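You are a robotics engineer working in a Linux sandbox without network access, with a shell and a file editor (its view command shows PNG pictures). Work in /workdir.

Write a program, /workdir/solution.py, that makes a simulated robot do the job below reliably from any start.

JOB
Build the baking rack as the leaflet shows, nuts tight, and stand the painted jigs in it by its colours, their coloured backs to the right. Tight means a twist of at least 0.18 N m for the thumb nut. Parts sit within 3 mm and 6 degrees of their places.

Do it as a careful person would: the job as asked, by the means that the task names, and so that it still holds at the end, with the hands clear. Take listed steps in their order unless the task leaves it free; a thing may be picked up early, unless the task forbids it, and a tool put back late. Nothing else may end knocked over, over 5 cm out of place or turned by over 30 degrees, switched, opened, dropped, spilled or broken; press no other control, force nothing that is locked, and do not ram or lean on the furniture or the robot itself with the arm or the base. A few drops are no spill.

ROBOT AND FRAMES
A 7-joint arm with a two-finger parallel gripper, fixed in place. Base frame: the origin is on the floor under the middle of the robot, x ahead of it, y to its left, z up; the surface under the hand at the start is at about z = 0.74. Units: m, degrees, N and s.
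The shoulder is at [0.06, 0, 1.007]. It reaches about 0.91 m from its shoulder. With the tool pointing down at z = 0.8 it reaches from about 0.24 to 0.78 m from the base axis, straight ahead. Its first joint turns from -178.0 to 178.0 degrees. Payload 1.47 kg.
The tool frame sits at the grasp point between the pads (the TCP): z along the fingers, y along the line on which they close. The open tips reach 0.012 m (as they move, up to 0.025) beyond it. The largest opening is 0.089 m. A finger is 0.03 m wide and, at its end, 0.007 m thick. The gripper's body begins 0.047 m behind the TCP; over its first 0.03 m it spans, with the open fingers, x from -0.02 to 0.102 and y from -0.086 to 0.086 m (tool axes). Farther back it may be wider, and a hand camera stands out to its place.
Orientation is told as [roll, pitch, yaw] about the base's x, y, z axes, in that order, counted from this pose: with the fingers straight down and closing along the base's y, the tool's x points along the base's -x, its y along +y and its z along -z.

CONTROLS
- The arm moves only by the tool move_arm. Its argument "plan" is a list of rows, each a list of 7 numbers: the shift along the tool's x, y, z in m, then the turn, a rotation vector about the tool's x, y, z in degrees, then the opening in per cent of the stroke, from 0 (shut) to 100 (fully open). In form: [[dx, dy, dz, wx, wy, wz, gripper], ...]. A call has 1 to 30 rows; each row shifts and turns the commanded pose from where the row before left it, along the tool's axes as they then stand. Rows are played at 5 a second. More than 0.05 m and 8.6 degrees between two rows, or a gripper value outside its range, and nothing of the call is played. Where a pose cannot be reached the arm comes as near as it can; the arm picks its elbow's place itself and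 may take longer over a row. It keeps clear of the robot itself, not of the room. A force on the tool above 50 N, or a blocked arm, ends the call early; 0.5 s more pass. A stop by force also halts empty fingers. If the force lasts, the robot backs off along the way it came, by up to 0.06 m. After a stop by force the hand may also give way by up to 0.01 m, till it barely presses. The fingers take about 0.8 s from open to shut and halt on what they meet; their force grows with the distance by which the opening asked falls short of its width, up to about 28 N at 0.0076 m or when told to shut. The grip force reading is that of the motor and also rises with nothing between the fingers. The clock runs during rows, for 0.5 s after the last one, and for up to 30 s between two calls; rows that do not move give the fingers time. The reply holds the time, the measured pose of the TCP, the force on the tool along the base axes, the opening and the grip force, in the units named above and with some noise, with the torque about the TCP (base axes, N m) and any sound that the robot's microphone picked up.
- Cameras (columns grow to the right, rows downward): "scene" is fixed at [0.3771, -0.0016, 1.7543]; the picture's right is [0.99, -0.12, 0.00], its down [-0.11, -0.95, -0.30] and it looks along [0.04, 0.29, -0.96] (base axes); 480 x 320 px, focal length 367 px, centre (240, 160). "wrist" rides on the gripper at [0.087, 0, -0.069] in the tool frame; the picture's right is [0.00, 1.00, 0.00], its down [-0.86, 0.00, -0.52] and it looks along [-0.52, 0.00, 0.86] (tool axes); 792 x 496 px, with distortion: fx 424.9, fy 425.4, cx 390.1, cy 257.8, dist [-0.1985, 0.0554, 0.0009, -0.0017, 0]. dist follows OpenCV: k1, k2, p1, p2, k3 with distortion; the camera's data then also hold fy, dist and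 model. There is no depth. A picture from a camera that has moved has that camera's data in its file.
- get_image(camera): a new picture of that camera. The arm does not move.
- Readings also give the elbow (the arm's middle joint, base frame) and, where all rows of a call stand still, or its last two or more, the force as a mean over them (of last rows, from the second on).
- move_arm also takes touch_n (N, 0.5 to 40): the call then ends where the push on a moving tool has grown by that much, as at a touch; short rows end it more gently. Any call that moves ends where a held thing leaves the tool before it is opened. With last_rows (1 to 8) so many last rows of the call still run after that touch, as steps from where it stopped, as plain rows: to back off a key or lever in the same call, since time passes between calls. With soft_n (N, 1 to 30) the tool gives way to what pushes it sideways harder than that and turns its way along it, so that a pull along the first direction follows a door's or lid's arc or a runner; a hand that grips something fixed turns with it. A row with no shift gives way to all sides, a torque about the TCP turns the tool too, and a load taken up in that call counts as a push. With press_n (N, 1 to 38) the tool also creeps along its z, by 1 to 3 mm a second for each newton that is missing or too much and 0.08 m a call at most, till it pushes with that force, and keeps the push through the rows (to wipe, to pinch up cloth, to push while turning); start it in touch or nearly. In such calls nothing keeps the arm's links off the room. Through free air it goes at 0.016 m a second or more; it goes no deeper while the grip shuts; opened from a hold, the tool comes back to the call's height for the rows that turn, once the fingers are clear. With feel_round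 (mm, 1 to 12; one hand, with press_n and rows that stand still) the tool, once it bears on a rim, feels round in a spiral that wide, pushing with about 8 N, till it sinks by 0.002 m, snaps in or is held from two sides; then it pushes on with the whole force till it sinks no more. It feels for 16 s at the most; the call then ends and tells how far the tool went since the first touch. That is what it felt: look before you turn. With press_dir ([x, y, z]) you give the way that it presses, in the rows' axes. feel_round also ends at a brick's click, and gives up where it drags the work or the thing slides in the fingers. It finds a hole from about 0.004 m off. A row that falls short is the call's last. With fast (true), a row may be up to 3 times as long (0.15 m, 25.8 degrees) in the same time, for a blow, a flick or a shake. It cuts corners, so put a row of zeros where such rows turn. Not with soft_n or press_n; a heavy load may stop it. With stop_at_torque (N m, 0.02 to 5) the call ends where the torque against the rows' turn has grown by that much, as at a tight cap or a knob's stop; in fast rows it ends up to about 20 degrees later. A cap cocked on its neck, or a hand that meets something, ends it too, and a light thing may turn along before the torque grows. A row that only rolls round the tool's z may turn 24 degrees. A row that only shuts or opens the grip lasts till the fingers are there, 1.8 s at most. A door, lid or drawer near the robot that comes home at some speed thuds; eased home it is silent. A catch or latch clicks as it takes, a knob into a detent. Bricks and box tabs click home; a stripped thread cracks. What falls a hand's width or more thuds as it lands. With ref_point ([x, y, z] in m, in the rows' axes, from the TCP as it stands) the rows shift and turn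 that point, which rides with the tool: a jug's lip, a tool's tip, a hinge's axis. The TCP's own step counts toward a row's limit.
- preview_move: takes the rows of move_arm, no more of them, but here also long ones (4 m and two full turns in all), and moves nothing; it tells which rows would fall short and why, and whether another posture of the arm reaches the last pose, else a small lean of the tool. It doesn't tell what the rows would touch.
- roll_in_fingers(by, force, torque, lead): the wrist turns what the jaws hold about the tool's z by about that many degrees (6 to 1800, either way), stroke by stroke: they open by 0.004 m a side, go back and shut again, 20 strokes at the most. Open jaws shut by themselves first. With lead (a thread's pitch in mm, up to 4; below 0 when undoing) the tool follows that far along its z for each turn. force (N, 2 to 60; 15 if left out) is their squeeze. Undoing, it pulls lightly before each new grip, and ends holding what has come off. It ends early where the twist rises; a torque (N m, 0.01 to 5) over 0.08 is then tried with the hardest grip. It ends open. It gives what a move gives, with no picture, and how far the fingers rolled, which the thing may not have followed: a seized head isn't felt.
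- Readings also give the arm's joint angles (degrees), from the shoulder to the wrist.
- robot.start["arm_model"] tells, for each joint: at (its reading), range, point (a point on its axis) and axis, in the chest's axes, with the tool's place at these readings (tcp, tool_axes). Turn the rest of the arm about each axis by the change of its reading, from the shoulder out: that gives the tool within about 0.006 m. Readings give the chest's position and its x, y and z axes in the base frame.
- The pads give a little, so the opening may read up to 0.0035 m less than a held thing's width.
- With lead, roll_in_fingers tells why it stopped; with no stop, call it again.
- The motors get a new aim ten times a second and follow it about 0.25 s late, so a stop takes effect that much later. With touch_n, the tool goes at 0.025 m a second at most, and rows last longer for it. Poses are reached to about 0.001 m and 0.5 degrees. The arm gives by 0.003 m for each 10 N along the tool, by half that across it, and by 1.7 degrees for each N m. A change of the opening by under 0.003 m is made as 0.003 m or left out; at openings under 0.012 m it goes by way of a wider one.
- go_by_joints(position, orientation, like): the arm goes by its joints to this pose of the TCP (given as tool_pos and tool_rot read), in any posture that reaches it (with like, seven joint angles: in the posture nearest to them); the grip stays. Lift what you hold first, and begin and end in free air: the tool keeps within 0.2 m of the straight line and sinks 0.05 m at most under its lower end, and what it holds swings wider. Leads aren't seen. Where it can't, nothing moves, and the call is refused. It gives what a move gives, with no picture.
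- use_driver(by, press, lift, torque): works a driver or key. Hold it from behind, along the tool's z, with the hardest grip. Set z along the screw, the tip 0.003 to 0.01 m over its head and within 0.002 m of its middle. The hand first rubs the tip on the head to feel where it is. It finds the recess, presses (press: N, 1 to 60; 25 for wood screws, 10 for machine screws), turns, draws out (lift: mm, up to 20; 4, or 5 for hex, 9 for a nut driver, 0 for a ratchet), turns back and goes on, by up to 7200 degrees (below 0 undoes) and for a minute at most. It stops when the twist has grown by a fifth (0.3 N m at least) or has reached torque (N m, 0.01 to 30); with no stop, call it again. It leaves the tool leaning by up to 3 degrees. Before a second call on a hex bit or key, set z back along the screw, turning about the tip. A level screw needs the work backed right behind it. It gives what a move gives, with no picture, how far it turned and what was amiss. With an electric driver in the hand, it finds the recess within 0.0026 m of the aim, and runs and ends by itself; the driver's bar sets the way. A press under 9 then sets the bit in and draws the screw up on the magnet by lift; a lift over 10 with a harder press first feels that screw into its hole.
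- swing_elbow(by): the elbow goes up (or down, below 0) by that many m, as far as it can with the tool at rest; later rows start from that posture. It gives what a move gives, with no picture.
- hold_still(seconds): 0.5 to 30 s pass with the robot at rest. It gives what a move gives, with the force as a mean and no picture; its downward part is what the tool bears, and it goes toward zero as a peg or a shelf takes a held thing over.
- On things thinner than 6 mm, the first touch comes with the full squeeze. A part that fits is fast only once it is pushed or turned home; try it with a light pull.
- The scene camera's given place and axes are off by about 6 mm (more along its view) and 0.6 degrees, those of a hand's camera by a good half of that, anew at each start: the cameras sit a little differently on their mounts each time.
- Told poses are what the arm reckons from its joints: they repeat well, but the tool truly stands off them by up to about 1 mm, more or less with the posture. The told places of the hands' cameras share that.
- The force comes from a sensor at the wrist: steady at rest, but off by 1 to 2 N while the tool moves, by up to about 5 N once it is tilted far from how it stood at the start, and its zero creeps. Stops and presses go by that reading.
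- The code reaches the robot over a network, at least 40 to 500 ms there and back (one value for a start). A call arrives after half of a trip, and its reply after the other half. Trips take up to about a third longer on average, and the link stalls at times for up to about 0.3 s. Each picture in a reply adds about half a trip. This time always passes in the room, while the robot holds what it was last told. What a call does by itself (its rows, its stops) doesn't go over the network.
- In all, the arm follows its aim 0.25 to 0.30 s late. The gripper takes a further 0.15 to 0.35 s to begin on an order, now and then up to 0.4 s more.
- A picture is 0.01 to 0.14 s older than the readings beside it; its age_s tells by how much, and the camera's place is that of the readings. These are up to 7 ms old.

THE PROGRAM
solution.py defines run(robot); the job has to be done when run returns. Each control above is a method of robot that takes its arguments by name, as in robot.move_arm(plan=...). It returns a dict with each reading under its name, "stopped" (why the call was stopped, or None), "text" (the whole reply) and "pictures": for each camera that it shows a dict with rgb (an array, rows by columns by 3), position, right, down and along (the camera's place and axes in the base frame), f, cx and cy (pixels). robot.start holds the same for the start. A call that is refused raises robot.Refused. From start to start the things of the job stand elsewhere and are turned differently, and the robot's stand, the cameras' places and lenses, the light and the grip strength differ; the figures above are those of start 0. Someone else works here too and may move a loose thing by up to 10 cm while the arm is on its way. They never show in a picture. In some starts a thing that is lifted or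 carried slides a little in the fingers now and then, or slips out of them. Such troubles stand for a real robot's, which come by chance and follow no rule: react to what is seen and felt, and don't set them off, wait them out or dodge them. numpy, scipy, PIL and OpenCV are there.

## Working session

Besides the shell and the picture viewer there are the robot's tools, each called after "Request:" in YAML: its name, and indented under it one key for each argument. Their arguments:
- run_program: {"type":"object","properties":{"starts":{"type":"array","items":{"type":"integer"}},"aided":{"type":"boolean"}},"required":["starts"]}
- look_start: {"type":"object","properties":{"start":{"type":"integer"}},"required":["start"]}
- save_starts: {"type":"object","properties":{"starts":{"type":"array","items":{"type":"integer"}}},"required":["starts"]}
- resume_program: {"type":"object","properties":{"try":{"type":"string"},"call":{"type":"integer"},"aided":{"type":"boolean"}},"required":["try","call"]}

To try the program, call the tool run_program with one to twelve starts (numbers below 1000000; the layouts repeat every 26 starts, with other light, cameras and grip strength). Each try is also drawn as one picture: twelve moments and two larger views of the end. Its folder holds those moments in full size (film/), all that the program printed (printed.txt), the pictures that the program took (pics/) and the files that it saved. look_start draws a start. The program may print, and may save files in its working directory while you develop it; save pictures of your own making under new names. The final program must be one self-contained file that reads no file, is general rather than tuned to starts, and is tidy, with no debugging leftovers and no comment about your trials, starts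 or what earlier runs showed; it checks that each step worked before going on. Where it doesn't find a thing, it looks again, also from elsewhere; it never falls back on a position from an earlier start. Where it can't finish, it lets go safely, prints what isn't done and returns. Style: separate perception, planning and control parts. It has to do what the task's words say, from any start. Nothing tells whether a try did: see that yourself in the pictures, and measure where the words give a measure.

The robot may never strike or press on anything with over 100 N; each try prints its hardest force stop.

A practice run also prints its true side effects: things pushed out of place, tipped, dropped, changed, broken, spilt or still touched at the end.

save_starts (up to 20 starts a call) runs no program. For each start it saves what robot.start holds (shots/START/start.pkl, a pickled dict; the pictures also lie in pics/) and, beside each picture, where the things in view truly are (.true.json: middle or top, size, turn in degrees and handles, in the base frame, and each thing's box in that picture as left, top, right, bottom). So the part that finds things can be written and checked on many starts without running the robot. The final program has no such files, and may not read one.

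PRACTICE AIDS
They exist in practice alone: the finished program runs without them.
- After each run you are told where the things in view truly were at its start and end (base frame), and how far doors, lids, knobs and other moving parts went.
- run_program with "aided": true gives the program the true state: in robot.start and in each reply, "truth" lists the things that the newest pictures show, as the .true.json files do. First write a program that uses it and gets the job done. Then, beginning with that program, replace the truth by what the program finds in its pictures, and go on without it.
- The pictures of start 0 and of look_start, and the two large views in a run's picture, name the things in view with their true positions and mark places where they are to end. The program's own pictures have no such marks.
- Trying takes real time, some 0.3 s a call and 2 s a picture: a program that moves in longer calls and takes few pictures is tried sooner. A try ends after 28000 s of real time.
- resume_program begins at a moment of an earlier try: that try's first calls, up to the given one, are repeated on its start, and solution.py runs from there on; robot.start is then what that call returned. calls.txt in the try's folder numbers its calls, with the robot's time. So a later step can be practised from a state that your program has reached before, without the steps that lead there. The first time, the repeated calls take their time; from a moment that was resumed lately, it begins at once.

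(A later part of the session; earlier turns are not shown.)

```bash
cd /workdir; cat src/35_views.py src/40_search.py
```

```text
# ======================================================================================
# Perception: pictures and the fitting of models to them
# ======================================================================================

def told_tool_pose(reading):
    turn = Rotation.from_euler("xyz", reading["tool_rot"], degrees=True).as_matrix()
    return pose(turn @ TOOL_DOWN, reading["tool_pos"])


def told_camera_pose(picture):
    return pose(axes_from(picture["along"], picture["right"]), picture["position"])


class WristCamera:
    """The lens, the told place on the hand, and how far the camera truly sits off that place."""

    def __init__(self, start):
        picture = start["pictures"]["wrist"]
        self.size = np.array(picture["rgb"].shape[1::-1])
        self.focal = np.array([picture["f"], picture.get("fy", picture["f"])])
        self.centre = np.array([picture["cx"], picture["cy"]])
        self.distortion = np.array(picture.get("dist", np.zeros(5)), float)
        self.mount = inverse(told_tool_pose(start)) @ told_camera_pose(picture)
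        self.correction = np.eye(4)
        self.labeller = PixelLabeller()

    def project(self, points):
        """The pixels of points in the camera's frame, and whether they lie in the picture."""
        k1, k2, p1, p2, k3 = self.distortion
        depth = np.maximum(points[..., 2], 1e-3)
        x, y = points[..., 0] / depth, points[..., 1] / depth
        square = np.minimum(x * x + y * y, 4)
        scale = 1 + square * (k1 + square * (k2 + square * k3))
        u = (x * scale + 2 * p1 * x * y + p2 * (square + 2 * x * x)) * self.focal[0] + self.centre[0]
        v = (y * scale + p1 * (square + 2 * y * y) + 2 * p2 * x * y) * self.focal[1] + self.centre[1]
        inside = (depth > 0.03) & (u > 3) & (v > 3) & (u < self.size[0] - 4) & (v < self.size[1] - 4)
        return np.stack([u, v], axis=-1), inside

    def ray(self, pixel):
        matrix = np.array([[self.focal[0], 0, self.centre[0]], [0, self.focal[1], self.centre[1]],
                           [0, 0, 1]])
        flat = cv2.undistortPoints(np.array([[pixel]], float), matrix, self.distortion)
        return np.append(flat.ravel(), 1)


class View:
    """One labelled picture."""

    def __init__(self, camera, picture):
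        self.camera = camera
        self.told = told_camera_pose(picture)
        self.tool = self.told @ inverse(camera.mount)
        self.labels = camera.labeller(picture["rgb"])

    @property
    def pose(self):
        return self.told @ self.camera.correction

    @property
    def eye(self):
        return self.pose[:3, 3]

    def project(self, points):
        return self.camera.project(apply(inverse(self.pose), points))

    def region(self, labels):
        """Where the picture shows one of the labels."""
        return ((labels >> np.arange(32)) & 1).astype(np.uint8)[self.labels[0]]

    def label_at(self, pixels):
        column, row = np.moveaxis(np.clip(pixels + 0.5, 0, self.camera.size - 1).astype(int), -1, 0)
        return 1 << self.labels[0][row, column].astype(int)

    def belief(self, labels, pixels):
        """How likely it is that these places, between pixels too, show one of the labels."""
        pixels = np.clip(pixels, 0, self.camera.size - 1.001)
        corner = pixels.astype(int)
        part, total = pixels - corner, 0
        for i, j in itertools.product((0, 1), repeat=2):
            first, second, share = self.labels[:, corner[..., 1] + j, corner[..., 0] + i]
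            value = ((labels >> first) & 1) * share + ((labels >> second) & 1) * (255 - share)
            total = total + value * np.abs((1 - i - part[..., 0]) * (1 - j - part[..., 1]))
        return total / 255

    def unhidden(self, points, blocks=None):
        """The pixels of the points, and which of them neither a block nor a finger hides."""
        pixels, seen = self.project(points)
        seen &= self.label_at(pixels) != FINGER
        if blocks and seen.any():
            seen[seen] = ~blocks.hide(self.eye, points[seen])
        return pixels, seen


class Blocks:
    """The solid cores of some things, which hide what lies behind them."""

    def __init__(self, things):
        boxes = [(thing.pose @ place, half) for thing in things for place, half in thing.shape.boxes]
        places = np.reshape([place for place, _ in boxes], (-1, 4, 4))
        self.axes, self.centres = places[:, :3, :3], places[:, :3, 3]
        self.halves = np.reshape([half for _, half in boxes], (-1, 3)) - MM

    def hide(self, eye, points):
        rays, offsets = points - eye, self.centres - eye
        aim, ranges = unit(rays.mean(axis=0)), np.linalg.norm(offsets, axis=1)
        cone = np.arccos(np.clip(unit(rays) @ aim, -1, 1)).max()
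        spans = np.linalg.norm(self.halves, axis=1) / ranges
        near = (spans > 0.9) | (np.arccos(np.clip(unit(offsets) @ aim, -1, 1)) < cone + 1.3 * spans)
        steps = rays @ self.axes[near] + 1e-12
        middles, halves = offsets[near, None] @ self.axes[near], self.halves[near, None]
        low, high = (middles - halves) / steps, (middles + halves) / steps
        enter, leave = np.minimum(low, high).max(axis=2), np.maximum(low, high).min(axis=2)
        return ((enter < leave) & (enter < 1) & (leave > 0)).any(axis=0)


@dataclass
class Evidence:
    """How the edges in the pictures bear on a pose."""
    normal: np.ndarray = field(default_factory=lambda: np.zeros((6, 6)))    # of least squares
    pull: np.ndarray = field(default_factory=lambda: np.zeros(6))
    seen: float = 0                               # edge samples in plain view
    support: float = 0                            # those that were found, less those refuted

    def __add__(self, other):
        return Evidence(self.normal + other.normal, self.pull + other.pull, self.seen + other.seen,
                        self.support + other.support)

    @property
    def quality(self):
        return self.support / (self.seen + 5)


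def gather_evidence(view, shape, place, reach, blocks=None, pivot=None):
    """Looks for each edge of the shape up to `reach` pixels to either side of its place."""
    pivot = place[:3, 3] if pivot is None else pivot
    points, tangents, inward, labels = shape.outline(apply(inverse(place), view.eye))
    points, tangents, inward = apply(place, points), tangents @ place[:3, :3].T, inward @ place[:3, :3].T
    if shape is OPEN_FINGERS:
        pixels, seen = view.project(points)
    else:
        pixels, seen = view.unhidden(points, blocks)
    if not seen.any():
        return Evidence()
    points, pixels, labels = points[seen], pixels[seen], labels[seen]
    nudges = np.stack([tangents[seen], inward[seen], *np.tile(np.eye(3)[:, None], (1, len(points), 1))])
    moves = (view.project(points + 1e-5 * nudges)[0] - pixels) / 1e-5
    outward = unit(moves[0] @ np.array([[0, 1], [-1, 0]]))
    outward *= np.where((outward * moves[1]).sum(axis=1) > 0, -1, 1)[:, None]

    steps = np.arange(-reach - 2, reach + 3)
    line = pixels[:, None] + outward[:, None] * steps[:, None]
    belief = view.belief(labels[:, None], line)
    signal = np.where((labels == WIRE)[:, None], 3 * np.gradient(belief, axis=1), 2 * belief - 1)
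    before, after = signal[:, 1:-2], signal[:, 2:-1]
    strength = np.minimum(np.maximum(before, signal[:, :-3]), -np.minimum(after, signal[:, 3:]))
    crossing = (before > 0) & (after <= 0) & (strength > 0.2)
    if shape is not OPEN_FINGERS:
        crossing &= view.label_at(line[:, 3:]) != FINGER
    offsets = np.where(crossing, steps[1:-2] + before / np.maximum(before - after, 1e-6), 1e3)
    nearest = np.arange(len(points)), np.abs(offsets).argmin(axis=1)
    offset, strength = offsets[nearest], np.clip(strength[nearest], 0, 1) * crossing[nearest]

    slope = (moves[2:] * outward).sum(axis=2).T
    jacobian = np.hstack([slope, np.cross(points - pivot, slope)])
    weight = 0.2 * strength / (1 + (3 * offset / reach) ** 2) ** 2
    found = np.abs(offset) < np.maximum(1.3, 0.6 * MM * np.linalg.norm(slope, axis=1))
    refuted = ~found & (belief[:, reach] < 0.5) & (labels != WIRE)
    return Evidence(jacobian.T @ (jacobian * weight[:, None]), jacobian.T @ (weight * offset),
                    len(points), found.sum() - 0.5 * refuted.sum())


def trust(shift, turn, axes=np.eye(3)):
    """The weight of a belief about a pose that is good to these spreads along and about the axes."""
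    spreads = np.concatenate([np.broadcast_to(shift, 3), np.radians(np.broadcast_to(turn, 3))])
    both = np.kron(np.eye(2), axes)
    return both @ np.diag(spreads ** -2.0) @ both.T


def offset_between(place, origin):
    return np.concatenate([place[:3, 3] - origin[:3, 3], rotvec(place[:3, :3] @ origin[:3, :3].T)])


def stepped(place, step):
    return pose(twist(step)[:3, :3] @ place[:3, :3], place[:3, 3] + step[:3])


LOOSELY = trust(8 * MM, 20)
LEVEL = trust((15 * MM, 15 * MM, 1.5 * MM), (0.2, 0.2, 10))


def fit(views, shape, start, prior=LOOSELY, reaches=(8, 6, 4, 3, 3), blocks=None, riders=()):
    """The pose near `start` at which the shape's edges meet those in the views, and the evidence.

    `riders` are further shapes that move with it, each with its pose in the frame of the first."""
    place, evidence = start, Evidence()
    for reach in reaches:
        evidence = sum((gather_evidence(view, member, place @ offset, reach, blocks, place[:3, 3])
                        for view in views for member, offset in ((shape, np.eye(4)), *riders)), Evidence())
        pull = evidence.pull - prior @ offset_between(place, start)
        place = stepped(place, np.linalg.solve(evidence.normal + prior, pull))
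    return place, evidence


def calibrate(camera, views, things, reaches):
    """Finds how the camera truly sits on the hand, from the open fingers and from large things."""
    starts, size = [thing.pose for thing in things], 6 + 6 * len(things)
    mount_prior = trust(10 * MM, 0.6 if things else 0.01)
    for reach in reaches:
        normal, pull = np.zeros((size, size)), np.zeros(size)
        normal[:6, :6] = mount_prior
        pull[:6] = -mount_prior @ offset_between(camera.correction, np.eye(4))
        for view in views:
            sights = [(OPEN_FINGERS, view.tool, 0)]
            sights += [(thing.shape, thing.pose, 6 + 6 * k) for k, thing in enumerate(things)]
            for shape, place, column in sights:
                evidence = gather_evidence(view, shape, place, reach)
                axes = view.told[:3, :3]
                effect = np.zeros((6, size))      # on the thing's place as the camera sees it
                effect[:, :6] = -np.kron(np.eye(2), axes)
                effect[:3, 3:6] = -np.cross(axes.T, place[:3, 3] - view.eye).T
                if column:
                    effect[:, column:column + 6] = np.eye(6)
                share = 1 if column else 1 / len(views)
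                normal += share * effect.T @ evidence.normal @ effect
                pull += share * effect.T @ evidence.pull
        for k, (thing, start) in enumerate(zip(things, starts)):
            span = slice(6 + 6 * k, 12 + 6 * k)
            normal[span, span] += LEVEL
            pull[span] -= LEVEL @ offset_between(thing.pose, start)
        step = np.linalg.solve(normal, pull).reshape(-1, 6)
        camera.correction = stepped(camera.correction, step[0])
        for thing, own in zip(things, step[1:]):
            thing.pose = stepped(thing.pose, own)


# ======================================================================================
# Perception: finding things
# ======================================================================================

NOMINAL_TABLE_HEIGHT = 0.74
GOOD_FIT = 0.35                                   # the least quality of a fit that counts as found


class PlanMap:
    """How far the views agree that a level plane shows some labels: from -1 (no) to 1 (yes)."""

    CELL = 4 * MM

    def __init__(self, views, labels, height, centre, radius, against=-1):
        steps = np.arange(-radius, radius, self.CELL)
        self.origin = np.array([centre[0] - radius, centre[1] - radius, height])
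        points = self.origin + np.dstack([*np.meshgrid(steps + radius, steps + radius),
                                          np.zeros((len(steps),) * 2)])
        total = weights = 0
        for view in views:
            pixels, seen = view.unhidden(points)
            shown = view.label_at(pixels)
            seen &= shown & (labels | against) != 0
            total = total + seen * np.where(shown & labels, 1, -1)
            weights = weights + seen
        self.values = (total / (weights + 0.1)).astype(np.float32)

    def at(self, points):
        cells = np.clip(np.round((points - self.origin) / self.CELL).astype(int), 0, len(self.values) - 1)
        return self.values[cells[..., 1], cells[..., 0]]

    def take_rectangle(self, length, width):
        """The pose and score of the best rectangle of that size, which then leaves the map."""
        size, best = len(self.values), (-np.inf,)
        inner = tuple(int(side / self.CELL / 2) * 2 + 1 for side in (length, width))
        outer = (inner[0] + 4, inner[1] + 4)
        for yaw in np.arange(0, 180, 3.0):
            turn = cv2.getRotationMatrix2D((size / 2, size / 2), yaw, 1)
            turned = cv2.warpAffine(self.values, turn, (size, size))
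            inside, both = (cv2.boxFilter(turned, -1, box, normalize=False) for box in (inner, outer))
            scores = inside / np.prod(inner) - 0.3 * (both - inside) / (np.prod(outer) - np.prod(inner))
            _, score, _, at = cv2.minMaxLoc(scores)
            if score > best[0]:
                best = score, yaw, cv2.invertAffineTransform(turn) @ (*at, 1)
        score, yaw, at = best
        corners = cv2.boxPoints((tuple(at), inner, yaw))
        cv2.fillConvexPoly(self.values, np.round(corners).astype(np.int32), -0.5)
        return flat_pose(*(self.origin + self.CELL * np.append(at, 0)), yaw), score


# The labels, height, length and width of the top by which a large thing is found.
TOPS = {STAND: (PLATE | STUD, 0.008, 0.25, 0.125), BAR: (BAR_TOP | HOLE, 0.028, 0.236, 0.018),
        HOLDER: (HOLDER_TOP | HOLE, 0.03, 0.22, 0.086), PEG_BOARD: (WOOD, 0.012, 0.229, 0.106),
        OTHER_BOARD: (WOOD, 0.012, 0.251, 0.128), LEAFLET: (PAPER, 0.005, 0.42, 0.04),
        FALLEN_BAR: (BRIGHT_METAL | PLATE, 0.018, 0.19, 0.028)}


def find_large(views, shape, table, centre, radius, tries=2):
    """The places of this shape on the table within `radius` of `centre`, the likeliest first."""
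    labels, height, length, width = TOPS[shape]
    plan = PlanMap(views, labels, table + height, centre, radius + length / 2)
    found = []
    for _ in range(tries):
        top, score = plan.take_rectangle(length, width)
        if score < 0.2:
            break
        foot = shifted(top, -height * Z)
        turns = (0, 180) if shape in (STAND, LEAFLET, FALLEN_BAR) else (0,) if shape is BAR else (90,)
        lead = -0.02 * Y if shape is LEAFLET else np.zeros(3)
        fits = [fit(views, shape, foot @ pose(rot(Z, turn)) @ pose(p=lead), LEVEL, (16, 10, 6, 4, 3))
                for turn in turns]
        place, evidence = max(fits, key=lambda result: result[1].support)
        if distance(place[:2, 3], centre[:2]) < radius:
            found.append((score + evidence.quality, Thing(shape, place, views=views[:1], quality=evidence.quality)))
    return [thing for _, thing in sorted(found, key=lambda pair: -pair[0])]


def match_faces(views, shape, turns, places, blocks):
    """For many poses at once: how much of the surface falls on pixels with its labels."""
    points = np.einsum("nij,kj->nki", turns, shape.marks) + places[:, None]
    normals = np.einsum("nij,kj->nki", turns, shape.mark_normals)
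    scores = np.zeros(len(turns))
    for view in views:
        if view.unhidden(places[:1], blocks)[1][0]:
            pixels, seen = view.project(points)
            labels = view.label_at(pixels)
            worth = np.select([labels & shape.mark_labels != 0, labels & (shape.body | FINGER) != 0],
                              [1, 0.1], -1)
            facing = np.maximum(normals @ unit(view.eye - places[0]), 0)
            scores += (worth * facing * seen).sum(axis=1)
    return scores


def search_pose(views, shape, point, blocks, seats):
    """Finds the pose of a small part of which only a point within it is known.

    `seats` are the poses in which jigs stand in slots."""
    rng = np.random.default_rng(0)
    anchor = JIG_HEAD if shape is JIG else np.zeros(3)
    turns = Rotation.random(700 if shape is JIG else 250, rng).as_matrix()
    anchors = np.tile(point, (len(turns), 1))
    if shape is LONG_SPACER:
        anchors[1:] += turns[1:, :, 2] * rng.uniform(-0.02, 0.02, (len(turns) - 1, 1))
    for spread in (1, 0.7, 0.45, 0.3, 0):
        scores = match_faces(views[:4], shape, turns, anchors - turns @ anchor, blocks)
        best = []
        for k in np.argsort(-scores)[:200]:
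            axes = slice(None) if shape is JIG else slice(2, 3)
            if all(np.abs(turns[k] - turns[j])[:, axes].max() > 0.25 for j in best):
                best.append(k)
            if len(best) == 8:
                break
        if spread:
            jitter = rng.normal(size=(len(best), 40, 6)) * spread
            jitter[:, 0] = 0
            anchors = (anchors[best, None] + 3.5 * MM * jitter[..., :3]).reshape(-1, 3)
            turns = (Rotation.from_rotvec(0.25 * jitter[..., 3:].reshape(-1, 3)).as_matrix()
                     @ np.repeat(turns[best], 40, axis=0))
    fits = [fit(views, shape, pose(turns[k], anchors[k] - turns[k] @ anchor), blocks=blocks)
            for k in best[:3]]
    fits += [fit(views, shape, seat, trust(2 * MM, 5), blocks=blocks) for seat in seats
             if shape is JIG and distance(apply(seat, JIG_HEAD), point) < 0.018]
    return max(fits, key=lambda result: result[1].support)


def nearest_views(views, point, blocks, count=6):
    showing = [view for view in views if view.unhidden(point[None], blocks)[1][0]]
    return sorted(showing, key=lambda view: distance(view.eye, point))[:count]


def jig_colour(views, place):
    points = apply(place, JIG.marks[JIG.mark_labels == PAINT])
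    labels = np.concatenate([view.label_at(view.project(points)[0]) for view in views])
    return max(COLOURS, key=lambda name: np.count_nonzero(labels == COLOURS[name]))


def cover(mask, view, thing):
    """Marks the pixels that a small part accounts for."""
    pixels, seen = view.project(apply(thing.pose, thing.shape.points[::2]))
    if seen.any():
        hull = cv2.convexHull(np.round(pixels).astype(np.int32))
        cv2.fillConvexPoly(mask, hull, 1)
        cv2.polylines(mask, [hull], True, 1, 5)


KINDS = ((BRASS | BRASS_END, (LONG_SPACER, SHORT_SPACER)), (KNURL | NUT_TOP, (NUT,)),
         (PAINT | BELLY | EYE, (JIG,)))


def unexplained(view, labels, things):
    """Per pixel: 1 where it shows the labels, -1 where not, 0 where a known small part is."""
    known = np.zeros(view.labels.shape[1:], np.uint8)
    for thing in things:
        if thing.shape in SMALL_PARTS:
            cover(known, view, thing)
    region = cv2.morphologyEx(view.region(labels), cv2.MORPH_CLOSE, np.ones((9, 9), np.uint8))
    return np.where(known, 0, 2 * region.astype(np.int8) - 1).astype(np.int8)


def blob_rays(view, votes, table):
    """Points at all likely heights on the rays through the unexplained blobs of one view."""
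    solid = cv2.morphologyEx((votes > 0).astype(np.uint8), cv2.MORPH_OPEN, np.ones((5, 5), np.uint8))
    _, _, stats, centroids = cv2.connectedComponentsWithStats(solid)
    heights = table + np.arange(0.005, 0.115, 0.003)
    rays = [view.pose[:3, :3] @ view.camera.ray(centroid)
            for centroid, area in zip(centroids[1:], stats[1:, cv2.CC_STAT_AREA]) if area > 60]
    return [view.eye + ray * ((heights - view.eye[2]) / ray[2])[:, None] for ray in rays if ray[2] < 0]


def discover(views, things, wanted, table, allowed, seats):
    """The parts of the wanted shapes that are not yet among `things`; `allowed` tests their places."""
    blocks = Blocks(thing for thing in things if thing.shape not in SMALL_PARTS)
    found = []
    for labels, shapes in KINDS:
        refuted = []
        for _ in range(30 if set(shapes) & set(wanted) else 0):
            votes = [unexplained(view, labels, things + found) for view in views]
            rays = [ray for view, vote in zip(views, votes) for ray in blob_rays(view, vote, table)]
            if not rays:
                break
            points = np.vstack(rays)
            ayes = noes = 0
            for view, vote in zip(views, votes):
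                pixels, seen = view.unhidden(points, blocks)
                soft = cv2.blur(vote.astype(np.float32), (13, 13))
                value = seen * cv2.remap(soft, pixels[None].astype(np.float32), None, 0)[0]
                ayes, noes = ayes + np.maximum(value, 0), noes + np.maximum(-value, 0)
            scores = np.where(allowed(points) & (ayes > 1.2), (ayes - 2 * noes) / (ayes + noes + 1), 0)
            for point in refuted:
                scores[np.linalg.norm(points - point, axis=1) < 0.015] = 0
            if scores.max() < 0.15:
                break
            point = points[scores.argmax()]
            near = nearest_views(views, point, blocks)
            fits = [(shape, *search_pose(near, shape, point, blocks, seats)) for shape in shapes]
            shape, place, evidence = max(fits, key=lambda result: result[2].support)
            thing = Thing(shape, place, jig_colour(near, place) if shape is JIG else "", near, evidence.quality)
            apart = all(distance(thing.centre, other.centre) > 0.008 for other in things + found
                        if other.shape in SMALL_PARTS)
            if evidence.quality > GOOD_FIT and apart:
                found.append(thing)
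            else:
                refuted.append(point)
    return found
```

```bash
cd /workdir; cat src/45_scene.py src/65_looking.py
```

```text
# ======================================================================================
# Perception: the scene
# ======================================================================================

PART_COUNTS = {BAR: 2, LONG_SPACER: 2, SHORT_SPACER: 2, NUT: 4, JIG: 10}
BACKGROUND = FLOOR | TABLE | WOOD | PAPER | PLATE | BRIGHT_METAL | FLANK
ON_THE_TABLE = trust((2 * MM, 2 * MM, 0.1 * MM), (0.02, 0.02, 1))
FAR_ON_THE_TABLE = trust((15 * MM, 15 * MM, 0.1 * MM), (0.02, 0.02, 10))


def bare_share(views, part, blocks):
    """The share of the part's visible surface at whose place the views show the background."""
    points, normals = apply(part.pose, part.shape.marks), part.shape.mark_normals @ part.pose[:3, :3].T
    bare = total = 0
    for view in views:
        pixels, seen = view.unhidden(points, blocks)
        seen &= normals @ unit(view.eye - part.centre) > 0.3
        bare += np.count_nonzero(view.label_at(pixels[seen]) & BACKGROUND)
        total += np.count_nonzero(seen)
    return bare / (total + 5)


def find_hold(view, shape, hold):
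    """The tool's pose in the frame of the part that it holds, and how well the picture bears it out."""
    axes, pivot = view.tool[:3, :3], view.tool @ pose(p=0.015 * Z)
    snug, slack = trust((0.5 * MM, 0.3 * MM, 0.5 * MM), (0.4, 1, 0.6), axes), trust((3 * MM, 0.3 * MM, 4 * MM), (1, 12, 1), axes)
    holds = [hold, on_facet(hold, -facet_of(hold))] if shape is JIG and by_the_edges(hold) else [hold]
    starts = [view.tool @ inverse(each) for each in holds]
    place, evidence = fit([view], shape, starts[0], snug, (6, 4, 3))
    to_beat = max(evidence.quality + 0.08, GOOD_FIT + 0.1)
    for (turn, slide), start in itertools.product(((0, 0), (0, 5), (15, 0), (-15, 0)), starts):
        slid = shifted(pivot @ pose(rot(Y, turn)) @ inverse(pivot) @ start, -slide * MM * Z)
        other = fit([view], shape, slid, slack, (20, 14, 9, 6, 4, 3))
        if other[1].quality > to_beat:
            (place, evidence), to_beat = other, other[1].quality + 0.03
    return inverse(place) @ view.tool if evidence.quality > GOOD_FIT else hold, evidence.quality


class Scene:
    """Where all things are, as far as the pictures have shown."""

    def __init__(self, camera, robot):
        self.camera, self.robot = camera, robot
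        self.table = NOMINAL_TABLE_HEIGHT
        self.things, self.stand, self.table_map = [], None, None
        self.lost = 0                             # how many parts the last search did not find

    def all(self, *shapes):
        return [thing for thing in self.things if thing.shape in shapes]

    def others(self, *things):
        return [thing for thing in self.things if thing not in things]

    def missing(self):
        return (sum(max(0, count - len(self.all(shape))) for shape, count in PART_COUNTS.items())
                - len(self.all(FALLEN_BAR)))

    def on_table(self, points):
        return self.table_map.at(points) > 0.018

    def in_work_area(self, points):
        inside = (self.table_map.at(points) > -0.02) & (np.linalg.norm(points - self.stand.centre, axis=-1) < 0.48)
        for board in self.all(OTHER_BOARD):
            inside &= (np.abs(apply(inverse(board.pose), points))[..., :2] > (0.064, 0.125)).any(axis=-1)
        for leaflet in self.all(LEAFLET):
            x, y, z = np.moveaxis(apply(inverse(leaflet.pose), points), -1, 0)
            inside &= (np.abs(x) > 0.21) | (y < 0.577 * z - 0.003)
        return inside

    # ---- the first survey

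    def find_stand(self, views, centre, radius):
        stands = [stand for stand in find_large(views, STAND, self.table, centre, radius) if stand.quality > 0.05]
        if stands:
            self.things, self.stand = stands[:1], stands[0]
        return bool(stands)

    def find_furniture(self, views):
        """Finds the large things round the stand, and with them the camera's true place."""
        def find(shape, tries, radius=0.42):
            return find_large(views, shape, self.table, self.stand.centre, radius, tries)

        exact = [self.stand] + find(HOLDER, 1) + [bar for bar in find(BAR, 3) if bar.quality > 0.1][:2]
        calibrate(self.camera, views, exact, (8, 6, 4, 3, 3))
        self.table = float(np.mean([thing.pose[2, 3] for thing in exact]))
        boards = sorted(find(PEG_BOARD, 2, 0.55), key=lambda board: distance(board.centre, self.stand.centre))
        for board in boards[1:]:
            board.shape = OTHER_BOARD
            board.pose = fit(views, OTHER_BOARD, board.pose, LEVEL, (16, 10, 6))[0]
        leaflets = [leaflet for leaflet in find(LEAFLET, 2, 0.8) if
                    leaflet.pose[:3, 1] @ unit(self.stand.centre - self.robot) > 0.5]
        self.things = exact + boards + leaflets
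        self.map_table(views)

    def map_table(self, views):
        """Maps how far each spot lies inside the table's edge."""
        plan = PlanMap(views, TABLE | WOOD, self.table, self.stand.centre, 0.55, FLOOR | PLATE | FINGER)
        wood = cv2.morphologyEx(np.uint8(plan.values > 0.3), cv2.MORPH_OPEN, np.ones((3, 3), np.uint8))
        _, parts, stats, _ = cv2.connectedComponentsWithStats(wood)
        largest = parts == 1 + stats[1:, cv2.CC_STAT_AREA].argmax()
        top = cv2.fillConvexPoly(np.zeros_like(wood), cv2.convexHull(cv2.findNonZero(np.uint8(largest))), 1)
        inward, outward = (cv2.distanceTransform(mask, cv2.DIST_L2, 5) for mask in (top, 1 - top))
        plan.values = (inward - outward) * plan.CELL
        self.table_map = plan

    # ---- keeping up with changes

    def update(self, views, held=None):
        """Brings the things into line with new views. Tells whether one of them had moved or gone."""
        changed = False
        for thing in self.others(held):
            if thing.shape in (STAND, HOLDER, *BARS) and not thing.built_in:
                changed |= self.follow_large(thing, views)
        for part in self.others(held):
            if part.shape in SMALL_PARTS and not part.built_in:
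                changed |= self.follow_part(part, views)
        if len(views) > 1:
            self.look_for_more(views)
        return changed

    def look_for_more(self, views):
        for shape in BARS:
            if len(self.all(*BARS)) < PART_COUNTS[BAR]:
                for bar in find_large(views, shape, self.table, self.stand.centre, 0.42, 4):
                    if bar.quality > GOOD_FIT and all(distance(bar.centre, other.centre) > 0.015
                                                      for other in self.all(*BARS)):
                        self.things.append(bar)
        shapes = [shape for shape in SMALL_PARTS if len(self.all(shape)) < PART_COUNTS[shape]]
        for part in discover(views, self.things, shapes, self.table, self.in_work_area, self.seats()):
            self.settle(part)
            self.things.append(part)

    def move_large(self, thing, place):
        """Moves a large thing, and with the stand all that is built onto it."""
        motion = place @ inverse(thing.pose)
        for rider in self.things:
            if rider is thing or (rider.built_in and thing is self.stand):
                rider.pose = rigid(motion @ rider.pose)

    def follow_large(self, thing, views):
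        bars = [bar for bar in self.all(BAR) if bar.built_in and thing is self.stand]
        riders = [(BAR, inverse(thing.pose) @ bar.pose) for bar in bars]
        blocks = Blocks(self.others(thing))
        lifted = thing.shape in BARS and (thing.pose[2, 3] > self.table + 2 * MM or not thing.views)

        def refit(start, prior, reaches):
            return fit(views, thing.shape, start, trust(3 * MM, 2) if lifted else prior, reaches, blocks, riders)

        place, evidence = refit(thing.pose, ON_THE_TABLE, (8, 5, 3, 3))
        if evidence.seen < 60:
            return False
        if evidence.quality < GOOD_FIT:
            starts = [thing.pose]
            if len(views) > 1:
                starts += [found.pose for found in find_large(views, thing.shape, self.table, thing.centre, 0.13)
                           if all(distance(found.centre, other.centre) > 0.015 for other in self.others(thing))]
            far = max((refit(start, FAR_ON_THE_TABLE, (24, 16, 10, 6, 4, 3)) for start in starts),
                      key=lambda result: result[1].quality)
            if far[1].quality > max(GOOD_FIT, evidence.quality + 0.25):
                place, evidence = far
        thing.quality = evidence.quality
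        if evidence.quality < GOOD_FIT:
            if thing.shape in BARS and evidence.quality < 0 and len(views) > 1:
                self.things.remove(thing)
            return evidence.quality < -0.1
        if place[2, 3] < self.table + 2 * MM and place[2, 2] > 0.998:
            place = level(place, place[2, 3])
        rim = thing.skin[::50]
        moved = np.linalg.norm(apply(place @ inverse(thing.pose), rim) - rim, axis=1).max()
        self.move_large(thing, place)
        thing.views = views[:1]
        return moved > 3 * MM

    def follow_part(self, part, views):
        blocks = Blocks(self.others(part))
        showing = [view for view in nearest_views(views, part.centre, blocks, 4)
                   if distance(view.eye, part.centre) < (0.45 if len(views) > 1 else 0.3)]
        if not showing:
            return False
        before = part.centre
        together = nearest_views(showing + part.views, part.centre, None, 4)
        place, _ = fit(together, part.shape, part.pose, reaches=(7, 5, 3, 3), blocks=blocks)
        agreed = fit(showing, part.shape, place, reaches=(3,), blocks=blocks)[1]
        fresh, alone = place, agreed
        if agreed.quality < 0.65 and len(together) > len(showing):
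            fresh, alone = fit(showing, part.shape, part.pose, reaches=(14, 9, 6, 4, 3), blocks=blocks)
        if alone.quality < GOOD_FIT + 0.1 and len(showing) > 1:
            fresh, alone = max((fresh, alone), search_pose(showing, part.shape, part.centre, blocks, self.seats()),
                               key=lambda result: result[1].quality - 0.1 * (result[1] is not alone))
        apart = all(distance(replace(part, pose=fresh).centre, other.centre) > 0.008
                    for other in self.others(part) if other.shape in SMALL_PARTS)
        if agreed.quality > max(GOOD_FIT, alone.quality - 0.15):
            part.pose, part.views, part.quality = place, together, agreed.quality
        elif alone.quality > GOOD_FIT + 0.1 and alone.seen > 25 and apart:
            part.pose, part.views, part.quality = fresh, showing, alone.quality
        elif bare_share(showing, part, blocks) > 0.35:
            self.things.remove(part)
            return True
        else:
            part.views, part.quality = part.views or showing, agreed.quality
        if part.shape is JIG and len(part.views) > 1 and part.quality > GOOD_FIT:
            part.colour = jig_colour(part.views, part.pose)
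        self.settle(part)
        return distance(before, part.centre) > 3 * MM

    def slots(self):
        """The mouths of all slots, each way round, with the thing that they are in."""
        mouths = [(holder, (x, y, HOLDER_HEIGHT)) for holder in self.all(HOLDER) for x, y in HOLDER_SLOTS]
        mouths += [(bar, (x, 0, BAR_HEIGHT)) for bar in self.all(BAR) for x in BAR_SLOTS]
        return [(base, pose(rot(Z, turn), np.array(at) * MM)) for base, at in mouths for turn in (0, 180)]

    def seats(self):
        return [base.pose @ mouth @ JIG_IN_SLOT for base, mouth in self.slots()]

    def ground_under(self, part):
        ground = self.table
        for thing in self.others(part):
            if thing.shape not in (*SMALL_PARTS, LEAFLET):
                for place, half in thing.shape.boxes:
                    local = apply(inverse(thing.pose @ place), part.centre)
                    if (np.abs(local[:2]) < half[:2]).all() and local[2] > half[2]:
                        ground = max(ground, part.centre[2] - local[2] + half[2])
        return ground

    def settle(self, part):
        """A part that nearly rests on a level top, or stands in a slot, is taken to do so exactly."""
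        gap, axis = part.skin[:, 2].min() - self.ground_under(part), part.pose[:3, 2]
        if part.shape is JIG and axis[2] > 0.9:
            for seat in self.seats():
                if distance(apply(seat, JIG_HEAD), part.centre) < 8 * MM and turn_between(seat, part.pose) < 40:
                    turn = turn_onto(seat[:3, 2], axis) @ seat[:3, :3]
                    part.pose = pose(turn, part.centre - turn @ JIG_HEAD)
        elif abs(gap) < 3 * MM:
            if part.shape is not JIG and abs(axis[2]) > 0.988:
                part.pose = pose(turn_onto(axis, Z * np.sign(axis[2])) @ part.pose[:3, :3], part.pose[:3, 3])
            if part.shape is not JIG or gap < 0:
                part.pose = shifted(part.pose, (self.ground_under(part) - part.skin[:, 2].min()) * Z)
# ======================================================================================
# Control: travelling and looking
# ======================================================================================

class Scout:
    """Takes the hand about above the things, and keeps the scene up to date with its camera."""

    def __init__(self, robot):
        self.robot, self.arm = robot, Arm(robot)
        self.camera = WristCamera(robot.start)
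        self.scene = Scene(self.camera, self.arm.kinematics.shoulder)
        self.held, self.hold = None, None         # the part in the fingers, the tool's pose in its frame

    def picture(self):
        return View(self.camera, self.robot.get_image(camera="wrist")["pictures"]["wrist"])

    def reach(self):
        return Reach(self.arm.kinematics, self.scene.others(self.held), self.scene.table)

    def hand(self):
        width = round(self.arm.width, 3)
        hand = hand_between(width, width)
        return hand.holding(apply(inverse(self.hold), self.held.shape.skin)) if self.held else hand

    def rise(self):
        """Goes straight up to the travel height."""
        lack = self.scene.table + TRAVEL_HEIGHT - self.hand().lowest(self.arm.aim)
        if lack > 2 * MM:
            self.arm.move(shifted(self.arm.aim, lack * Z))

    def swing(self, posture, tool, splits=3):
        """Goes to a posture by the joints: in one go, else in parts, else by rows along the same way."""
        arm = self.arm
        try:
            arm.swing(posture, tool)
        except NoWay:
            middle = (arm.posture + posture) / 2
            if splits:
                self.swing(middle, arm.kinematics.tool_at(middle), splits - 1)
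                self.swing(posture, tool, splits - 1)
            else:
                arm.move(arm.kinematics.tool_at(middle), tool, step=0.015)
        if arm.stopped:
            raise Trouble(f"stopped on the way ({arm.stopped})")

    def travel(self, station, reach):
        arm = self.arm
        way = reach.route(arm.posture, station.posture, self.hand())
        if way:
            for posture in way[:-1]:
                self.swing(posture, arm.kinematics.tool_at(posture))
            self.swing(station.posture, station.above)
        if not way or distance(arm.tool[:3, 3], station.above[:3, 3]) > 5 * MM or turn_between(arm.tool, station.above) > 3:
            arm.kinematics.refused.append(station.posture)
            raise NoWay("there is no clear way for the arm")

    def views_of(self, target, count=2, span=0.2, headroom=TRAVEL_HEIGHT, earlier=(), near_side=False):
        """Pictures of the target from sides that differ from each other and from the earlier ones."""
        if self.arm.opening < FULL_OPENING:
            self.arm.set_opening(FULL_OPENING)
        reach, views = self.reach(), list(earlier)
        blocks = Blocks(thing for thing in self.scene.things if distance(thing.centre, target) > 0.03)
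        options = reach.viewpoints(self.camera.mount, target, span, headroom, blocks)
        if near_side:
            outward = unit((target - self.arm.kinematics.shoulder) * (1, 1, 0))
            options = [(back, station) for back, station in options if back @ outward < 0.2]

        def cost(option):
            back, station = option
            apart = min((angle_between(back, view.eye - target) for view in views), default=90)
            return station.cost + np.abs(station.posture - self.arm.posture).max() / 100 + max(0, 38 - apart) / 6

        while options and len(views) < len(earlier) + count:
            options.sort(key=cost)
            _, station = options.pop(0)
            try:
                self.travel(station, reach)
            except NoWay:
                continue
            views.append(self.picture())
        return views

    def look_at(self, target, count=2, span=0.2, earlier=()):
        self.scene.update(self.views_of(target, count, span, earlier=earlier))

    def spot(self, across, away):
        """A point on the table, from the stand along its edges: to the right and away from the robot."""
        stand = self.scene.stand.pose
        side = np.sign(stand[:3, 1] @ (stand[:3, 3] - self.arm.kinematics.shoulder))
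        return apply(stand, (side * across, side * away, 0))

    def high_views(self, targets):
        return [view for target in targets for view in self.views_of(target, 2, 0.4, 0.29, near_side=True)]

    def find_stand(self):
        """Looks from high up where the scene camera points and, failing that, all round."""
        overview, shoulder = self.robot.start["pictures"]["scene"], self.arm.kinematics.shoulder
        eye, along = np.array(overview["position"]), np.array(overview["along"])
        aim = eye + along * (self.scene.table - eye[2]) / along[2]
        for turn in (0, 30, -30, 65, -65, 100, -100):
            target = shoulder + rot(Z, turn) @ (aim - shoulder)
            views = self.high_views([target])
            calibrate(self.camera, views, [], (30, 20, 12, 6, 3))
            if self.scene.find_stand(views, target, 0.27):
                return views
        raise Trouble("the stand was not found")

    def first_survey(self):
        views = self.find_stand()
        views += self.high_views([self.spot(-0.15, 0.02), self.spot(0.33, 0.02)])
        self.scene.find_furniture(views)
        views += self.sweep(0.0, 1)
        self.scene.find_furniture(views)
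        self.scene.update(views)

    def sweep(self, offset, count):
        """Pictures of the whole work area."""
        across = np.linspace(-0.26, 0.29, 6) + offset
        spots = [(x, -0.15 + offset) for x in across] + [(x, 0.05 + offset) for x in across[::-1]]
        views = []
        for spot in spots:
            last = views[-1:]
            views += self.views_of(self.spot(*spot), count, 0.27, earlier=last)[len(last):]
        return views
```

```bash
cd /workdir; cat src/70_worker.py src/80_job.py
```

```text
# ======================================================================================
# Control: handling the parts
# ======================================================================================

def unmoved(part, planned, leniency):
    """Whether the part is near enough to the pose for which a move was planned."""
    turned = (turn_between(part.pose, planned) / 1.5 if part.shape is JIG
              else turn_between(part.pose, planned) * 4 if part.shape in BARS
              else angle_between(part.pose[:3, 2], planned[:3, 2]))
    return distance(part.centre, replace(part, pose=planned).centre) < 3 * MM * leniency and turned < 8 * leniency


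class Worker(Scout):
    """Carries out single moves. Each one ends with the hand empty and at the travel height."""

    NUT_TORQUE = 0.28         # N m, well over the 0.18 that counts as tight
    THREAD_PITCH = 1.0        # in millimetres
    DRAG_FORCE = 4.0
    STUD_PROBES = [(0, 0), (0, 1.8), (0, -1.8), (1.8, 0), (-1.8, 0), (1.8, 1.8), (-1.8, -1.8)]    # in millimetres
    SLOT_PROBES = [(0, 0), (0, 2), (0, -2), (0, 3.8), (0, -3.8)]

    def lower(self, tool, force=5.0, slowly=0.006, via=(), step=0.002):
        """Goes to the pose, feeling for a touch and slowly at the end. Tells how far it stopped short."""
        arm = self.arm
        if distance(arm.aim[:3, 3], tool[:3, 3]) > slowly + 2 * MM:
            back = unit((arm.aim, *via)[-1][:3, 3] - tool[:3, 3])
            arm.move(*via, shifted(tool, slowly * back), step=0.015, touch_n=max(force, 6))
        else:
            arm.stopped = None
        if slowly and not arm.stopped:
            arm.move(tool, step=step, touch_n=force)
        self.check_hold()
        short = distance(arm.tool[:3, 3], tool[:3, 3])
        return short if arm.stopped or short > 2.5 * MM else 0.0

    def check_hold(self):
        if self.held and self.arm.width < 6 * MM:
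            raise Trouble(f"the {self.held.name} slipped out of the fingers")

    def approach(self, move):
        """Brings the fingers to just over the part. Gives the tool's pose as the newest pictures have it."""
        arm, scene, part, station = self.arm, self.scene, move.part, move.pick
        planned = part.pose
        if arm.opening < FULL_OPENING:
            arm.set_opening(FULL_OPENING)
        self.travel(station, self.reach())
        self.confirm(move, planned)
        arm.set_opening(station.opening)
        over = shifted(station.tool, 0.025 * way_out(station.tool) + 0.012 * Z)
        if self.lower(over, slowly=0):
            part.failed_picks.append(station.tool)
            raise Trouble(f"something is in the way of the {part.name}")
        self.confirm(move, planned)
        anchor = JIG_HEAD if part.shape is JIG else inverse(planned)[:3] @ station.tool @ (0, 0, 0.015, 1)
        shift = apply(part.pose, anchor) - apply(planned, anchor)
        turn = rotvec(part.pose[:3, :3] @ planned[:3, :3].T)[2] * (abs(planned[2, 2]) < 0.9 or part.shape in BARS)
        swivel = pose(p=apply(planned, anchor)) @ pose(rot(Z, np.degrees(turn))) @ pose(p=-apply(planned, anchor))
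        return shifted(swivel @ station.tool, shift * (1, 1, 0) + max(shift[2], 0) * Z)

    def confirm(self, move, planned):
        """Takes a picture and raises Stale if the plan no longer fits what it shows."""
        part, scene = move.part, self.scene
        changed = scene.update([self.picture()])
        hand = hand_between(move.grasp.width if move.grasp else 0, move.pick.opening)
        crowded = changed and not Terrain(scene.others(part), scene.table, scene.robot).clears(
            move.pick.tool[None], hand, -MM)[0]
        if (part not in scene.things or not unmoved(part, planned, 1 + part.doubts // 2)
                or (crowded and part.doubts < 4) or (part.quality < 0.15 and part.doubts < 2 and not part.built_in)):
            part.doubts += 1
            raise Stale(planned[:3, 3])

    def grip(self, move):
        arm, part = self.arm, move.part
        tool = self.approach(move)
        if self.lower(tool, 4, via=[shifted(tool, 0.025 * way_out(tool))]) > 3.5 * MM:
            part.failed_picks.append(tool)
            raise Trouble(f"the fingers met something beside the {part.name}")
        arm.set_opening(0)
        if abs(arm.width - move.grasp.width) > (5 if part.shape is JIG else 3.5) * MM:
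            part.failed_picks.append(tool)
            if arm.width < 6 * MM and len(part.failed_picks) > 1:
                self.scene.things.remove(part)
            arm.set_opening(move.pick.opening)
            raise Trouble(f"the fingers missed the {part.name}")
        part.doubts, part.failed_picks = 0, part.failed_picks[-1:]
        off = (inverse(tool) @ arm.tool)[:3, 3] * (1, 0, 1)
        return move.grasp.carried @ pose(p=off)

    def let_go(self, opening):
        arm = self.arm
        arm.set_opening(opening)
        if self.held:
            self.held.pose, self.held.views = arm.tool @ inverse(self.hold), []
        self.held = None
        arm.move(shifted(arm.aim, 0.03 * way_out(arm.aim)), step=0.008)
        self.rise()

    def carry_out(self, move):
        if isinstance(move, Transfer):
            self.transfer(move)
        elif isinstance(move, Tightening):
            self.grip(move)
            self.tighten(move.part, move.goal.pose)
            self.let_go(self.arm.opening)
            self.look_at(move.part.centre, span=0.17)
        elif isinstance(move, Roll):
            self.roll(move)
        elif move.grasp:
            self.pull(move)
        else:
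            self.drag(move)

    # ---- sliding

    def drag(self, move):
        arm, part = self.arm, move.part
        tool = self.approach(move)
        arm.rest(3)
        press = {"press_n": max(1.0, self.DRAG_FORCE + arm.force[2]), "press_dir": (-arm.tool[2, :3]).tolist()}
        part.handled += 0.25
        if not self.lower(shifted(tool, -5 * MM * Z), 2, 0.013) or arm.tool[2, 3] > tool[2, 3] + 7 * MM:
            part.failed_picks.append(tool)
            raise Trouble(f"the fingers did not come to bear on the {part.name}")
        arm.rest(4, **press)
        before, shift = part.centre, move.end[:3, 3] - move.pick.tool[:3, 3]
        arm.move(shifted(arm.aim, shift), step=0.004, **press)
        part.pose, part.views = shifted(part.pose, (arm.tool[:3, 3] - tool[:3, 3]) * (1, 1, 0)), []
        self.rise()
        self.look_at(part.centre)
        if distance(part.centre, before) < 0.4 * np.linalg.norm(shift):
            part.failed_picks.append(tool)

    def pull(self, move):
        arm, stand = self.arm, self.scene.stand
        stand.handled += 1
        self.grip(move)
        start = arm.tool
        arm.move(move.end, step=0.003, touch_n=20)
        self.scene.move_large(stand, level(arm.tool @ inverse(start) @ stand.pose, stand.pose[2, 3]))
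        self.let_go(move.pick.opening)
        self.look_at(stand.centre, span=0.3)

    def roll(self, move):
        arm, bar = self.arm, move.part
        self.grip(move)
        correction = arm.tool @ inverse(move.way[0])
        arm.move(*[correction @ tool for tool in move.way[1:]], touch_n=15)
        self.lower(shifted(arm.aim, -Roll.LIFT * Z), 3, Roll.LIFT)
        arm.set_opening(move.pick.opening)
        arm.move(arm.aim @ pose(p=-0.03 * Z), step=0.008)
        self.rise()
        self.scene.things.remove(bar)
        self.look_at(bar.centre, 3, 0.27)

    # ---- carrying

    def transfer(self, move):
        arm, part = self.arm, move.part
        self.hold = self.grip(move)
        self.held = part
        part.handled += 1
        arm.move(shifted(arm.aim, 0.03 * Z), step=0.005, touch_n=12)
        self.check_hold()
        if arm.stopped:
            part.failed_picks.append(move.pick.tool)
            self.let_go(move.pick.opening)
            raise Trouble(f"the {part.name} is caught on something")
        self.rise()
        self.look_at_held()
        goal = self.deliver(move.grasp.width, [move.goal], move.choices)
        if goal is None:
            raise Trouble(f"the {part.name} would not go into its place")
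        self.look_at(part.centre, span=0.17)

    def look_at_held(self):
        self.check_hold()
        view = self.picture()
        self.hold, self.held.quality = find_hold(view, self.held.shape, self.hold)
        self.held.pose = view.tool @ inverse(self.hold)
        self.scene.update([view], self.held)

    def deliver(self, width, *choices, attempts=4):
        """Takes the held part to the best goal that the first workable choice offers and leaves it."""
        part = self.held
        for attempt in range(attempts):
            planner = Planner(self.arm.kinematics, part, self.scene.others(part), self.scene.table)
            grasp = Grasp(self.hold, width)
            placings = (planner.placing(grasp, goals) for goals in choices)
            goal, station = next(filter(None, placings), (None, None))
            if goal is None:
                return None
            try:
                self.travel(station, planner.reach)
            except NoWay:
                continue
            self.check_hold()
            if not self.lower(shifted(station.tool, (goal.depth + 0.014) * Z), slowly=0):
                self.look_at_held()
                tool = goal.pose @ self.hold
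                if distance(tool[:3, 3], station.tool[:3, 3]) < 5 * MM and turn_between(tool, station.tool) < 10:
                    if self.seat(goal, tool, attempt > 1):
                        self.leave_at(goal, station.opening)
                        return goal
                    if part.shape is JIG and by_the_edges(self.hold):
                        self.hold = on_facet(self.hold, -facet_of(self.hold))
            self.rise()
            self.look_at_held()
        return None

    def leave_at(self, goal, opening):
        part = self.held
        if goal.final and part.shape is NUT:
            self.tighten(part, goal.pose)
        self.let_go(max(opening, self.arm.opening))
        if goal.base:
            part.pose = goal.pose @ goal.settling

    def seat(self, goal, tool, widely):
        """Lowers the held part to its goal. Tells whether it may be let go."""
        if goal.base is None:
            return self.lower(shifted(tool, -MM * Z), 3) < 8 * MM
        if self.held.shape is JIG:
            return any(self.probe(goal, tool, spot, goal.depth - 10 * MM, goal.depth - 8 * MM, 3.5)
                       and self.lower(self.over(goal, tool, spot, 0), 4, goal.depth) < 7.5 * MM
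                       for spot in self.SLOT_PROBES[:5 if widely else 3])
        if self.held.shape is NUT:
            return any(self.probe(goal, tool, spot, THREAD_START - 3 * MM, (THREAD_START + goal.depth) / 2, 2.5)
                       for spot in self.STUD_PROBES)
        return self.onto_studs(goal, tool)

    @staticmethod
    def over(goal, tool, spot, height):
        return shifted(tool, goal.pose[:3, :3] @ (spot[0] * MM, spot[1] * MM, 0) * (1, 1, 0) + height * Z)

    def probe(self, goal, tool, spot, lowest, entered, force):
        """Feels for the way in at a spot beside the aim. Tells whether the part came lower than `entered`."""
        arm, clear = self.arm, self.over(goal, tool, spot, goal.depth + 3 * MM)
        arm.move(shifted(arm.aim, (clear[2, 3] - arm.aim[2, 3]) * Z), clear, step=0.005, touch_n=8)
        self.lower(self.over(goal, tool, spot, lowest), force, goal.depth + 3 * MM, step=0.0012)
        return arm.tool[2, 3] - tool[2, 3] < entered

    def onto_studs(self, goal, tool):
        """Lowers a spacer or a bar over its studs, and feels round wherever it hangs."""
        arm = self.arm
        down = {"press_n": 5, "press_dir": (-tool[2, :3]).tolist()}
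        arm.move(shifted(tool, (goal.depth + 4 * MM) * Z), step=0.005, touch_n=5)
        for height in (goal.depth - 7 * MM, min(goal.depth - 7 * MM, 0.5 * MM)):
            if self.lower(shifted(arm.aim, (tool[2, 3] + height - arm.aim[2, 3]) * Z), 5, 0.012) > 2.5 * MM:
                arm.rest(3, **down)
                if arm.tool[2, 3] - tool[2, 3] > max(height + MM, 3 * MM):
                    arm.rest(3, feel_round=3, **down)
                self.check_hold()
            if arm.tool[2, 3] - tool[2, 3] > goal.depth - 2 * MM:
                return False
            if arm.tool[2, 3] - tool[2, 3] < 2 * MM:
                break
        return True

    def tighten(self, nut, seat):
        """Runs the nut down its stud until it takes the torque. The hand is round the nut."""
        arm = self.arm
        square = pose(axes_from(-Z, arm.tool[:3, 0]), (*seat[:2, 3], arm.tool[2, 3]))
        if distance(square[:3, 3], arm.tool[:3, 3]) > 2.5 * MM or turn_between(square, arm.tool) > 2.5:
            arm.set_opening((NUT_WIDTH + 9) * MM)
            arm.move(square, step=0.002)
            arm.set_opening(0)
        arm.rest(3, press_n=4)
        self.held = None
        for _ in range(4):
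            arm.call("roll_in_fingers", by=1080, force=15, torque=self.NUT_TORQUE, lead=self.THREAD_PITCH)
            arm.opening = arm.width
            if arm.stopped or arm.tool[2, 3] < square[2, 3] - THREAD_START - 2.5 * MM:
                break
        nut.tight = "torque asked for" in (arm.stopped or "")
        nut.pose, nut.views = seat, []

    def recover(self):
        """After a mishap: sets down what the hand holds, clears off and looks at what is where."""
        arm, scene = self.arm, self.scene
        spot = np.append(arm.tool[:2, 3], scene.table)
        if self.held and arm.width > 6 * MM:
            part = self.held
            self.rise()
            self.held.pose = arm.tool @ inverse(self.hold)
            planner = Planner(arm.kinematics, part, scene.others(part), scene.table)
            if self.deliver(round(arm.width, 3), table_goals(scene, planner)) is None:
                self.lower(shifted(arm.aim, (scene.table - self.hand().lowest(arm.aim)) * Z), 3)
                self.let_go(arm.width + 9 * MM)
            spot = part.centre
        elif self.held:
            scene.things.remove(self.held)
            self.held = None
        self.rise()
        self.look_at(spot, 3, 0.25)
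# ======================================================================================
# The job
# ======================================================================================

class Job:
    MOVES_PER_PLACE = 8
    TIME_LIMIT = 9000         # in seconds

    def __init__(self, robot):
        self.worker = Worker(robot)
        self.scene, self.steps = self.worker.scene, leaflet_steps()
        self.strategy, self.searches = None, 0

    def do(self):
        self.worker.first_survey()
        self.strategy = Strategy(self.worker.arm.kinematics, self.scene, self.steps)
        for _ in range(3):
            for step in self.steps:
                if not self.complete(step) and step[0].shape is not JIG:
                    return
            if self.check_rack():
                return

    def complete(self, step):
        """Works on one step of the leaflet. Tells whether it is done."""
        patience = 6 + self.MOVES_PER_PLACE * len(self.take_stock(step))
        while (places := self.take_stock(step)) and patience > 0 and self.worker.arm.reading["t"] < self.TIME_LIMIT:
            try:
                patience -= 1 if self.work_toward(places) else 5
            except Stale as stale:
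                patience -= 0.5
                self.safely(self.worker.rise)
                self.safely(self.worker.look_at, stale.spot, 2, 0.22)
            except Trouble as trouble:
                patience -= 1
                print(trouble)
                self.safely(self.worker.recover)
        return not places

    def safely(self, action, *arguments):
        try:
            action(*arguments)
        except Trouble as trouble:
            print(f"while sorting that out: {trouble}")
            self.worker.recover()

    def work_toward(self, places):
        """Makes the next move and tells whether there was one. If not, it looks at the parts anew."""
        if self.scene.missing() > self.scene.lost or not self.strategy.parts_for(places):
            self.search()
        move = self.strategy.next_move(places)
        if move:
            self.worker.carry_out(move)
            return True
        print("no move was found for: " + ", ".join(place.name for place in places))
        for part in self.strategy.parts_for(places):
            self.worker.look_at(part.centre, 3, 0.17)
        return False

    def search(self):
        """Looks the whole work area over for missing parts, from other points each time."""
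        self.searches += 1
        self.scene.update(self.worker.sweep(0.03 * np.sin(2.4 * self.searches), 1))
        self.scene.lost = self.scene.missing()

    def take_stock(self, step):
        """Counts the parts that were seen to sit at places of this step as built in; gives the open places."""
        for place in step:
            for part in filter(place.takes, self.scene.things):
                if (not place.part and part.views and misfit(part, place, self.scene.stand) < 1
                        and (part.shape is not NUT or part.tight)):
                    place.part, part.built_in = part, True
                    part.pose = seated(part, place, self.scene.stand)
        return [place for place in step if not place.part]

    def check_rack(self):
        """Looks the finished rack over. Tells whether all jigs still stand in their places."""
        rows = [step for step in self.steps if step[0].shape is JIG]
        for place in itertools.chain(*rows):
            if place.part:
                place.part.built_in, place.part = False, None
        self.worker.look_at(self.scene.stand.centre + 0.07 * Z, 4, 0.2)
        return not any([self.take_stock(row) for row in rows])

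    def leave(self):
        """Lets go, takes the hand clear and tells what is not done."""
        if self.worker.held:
            self.safely(self.worker.recover)
        self.worker.rise()
        undone = [place.name for step in self.steps for place in step if not place.part]
        print("Not done: " + ", ".join(undone) if undone else "The rack is built and all jigs stand in it.")


def run(robot):
    job = Job(robot)
    try:
        job.do()
    except Trouble as trouble:
        print(f"Giving up: {trouble}")
    job.leave()
```

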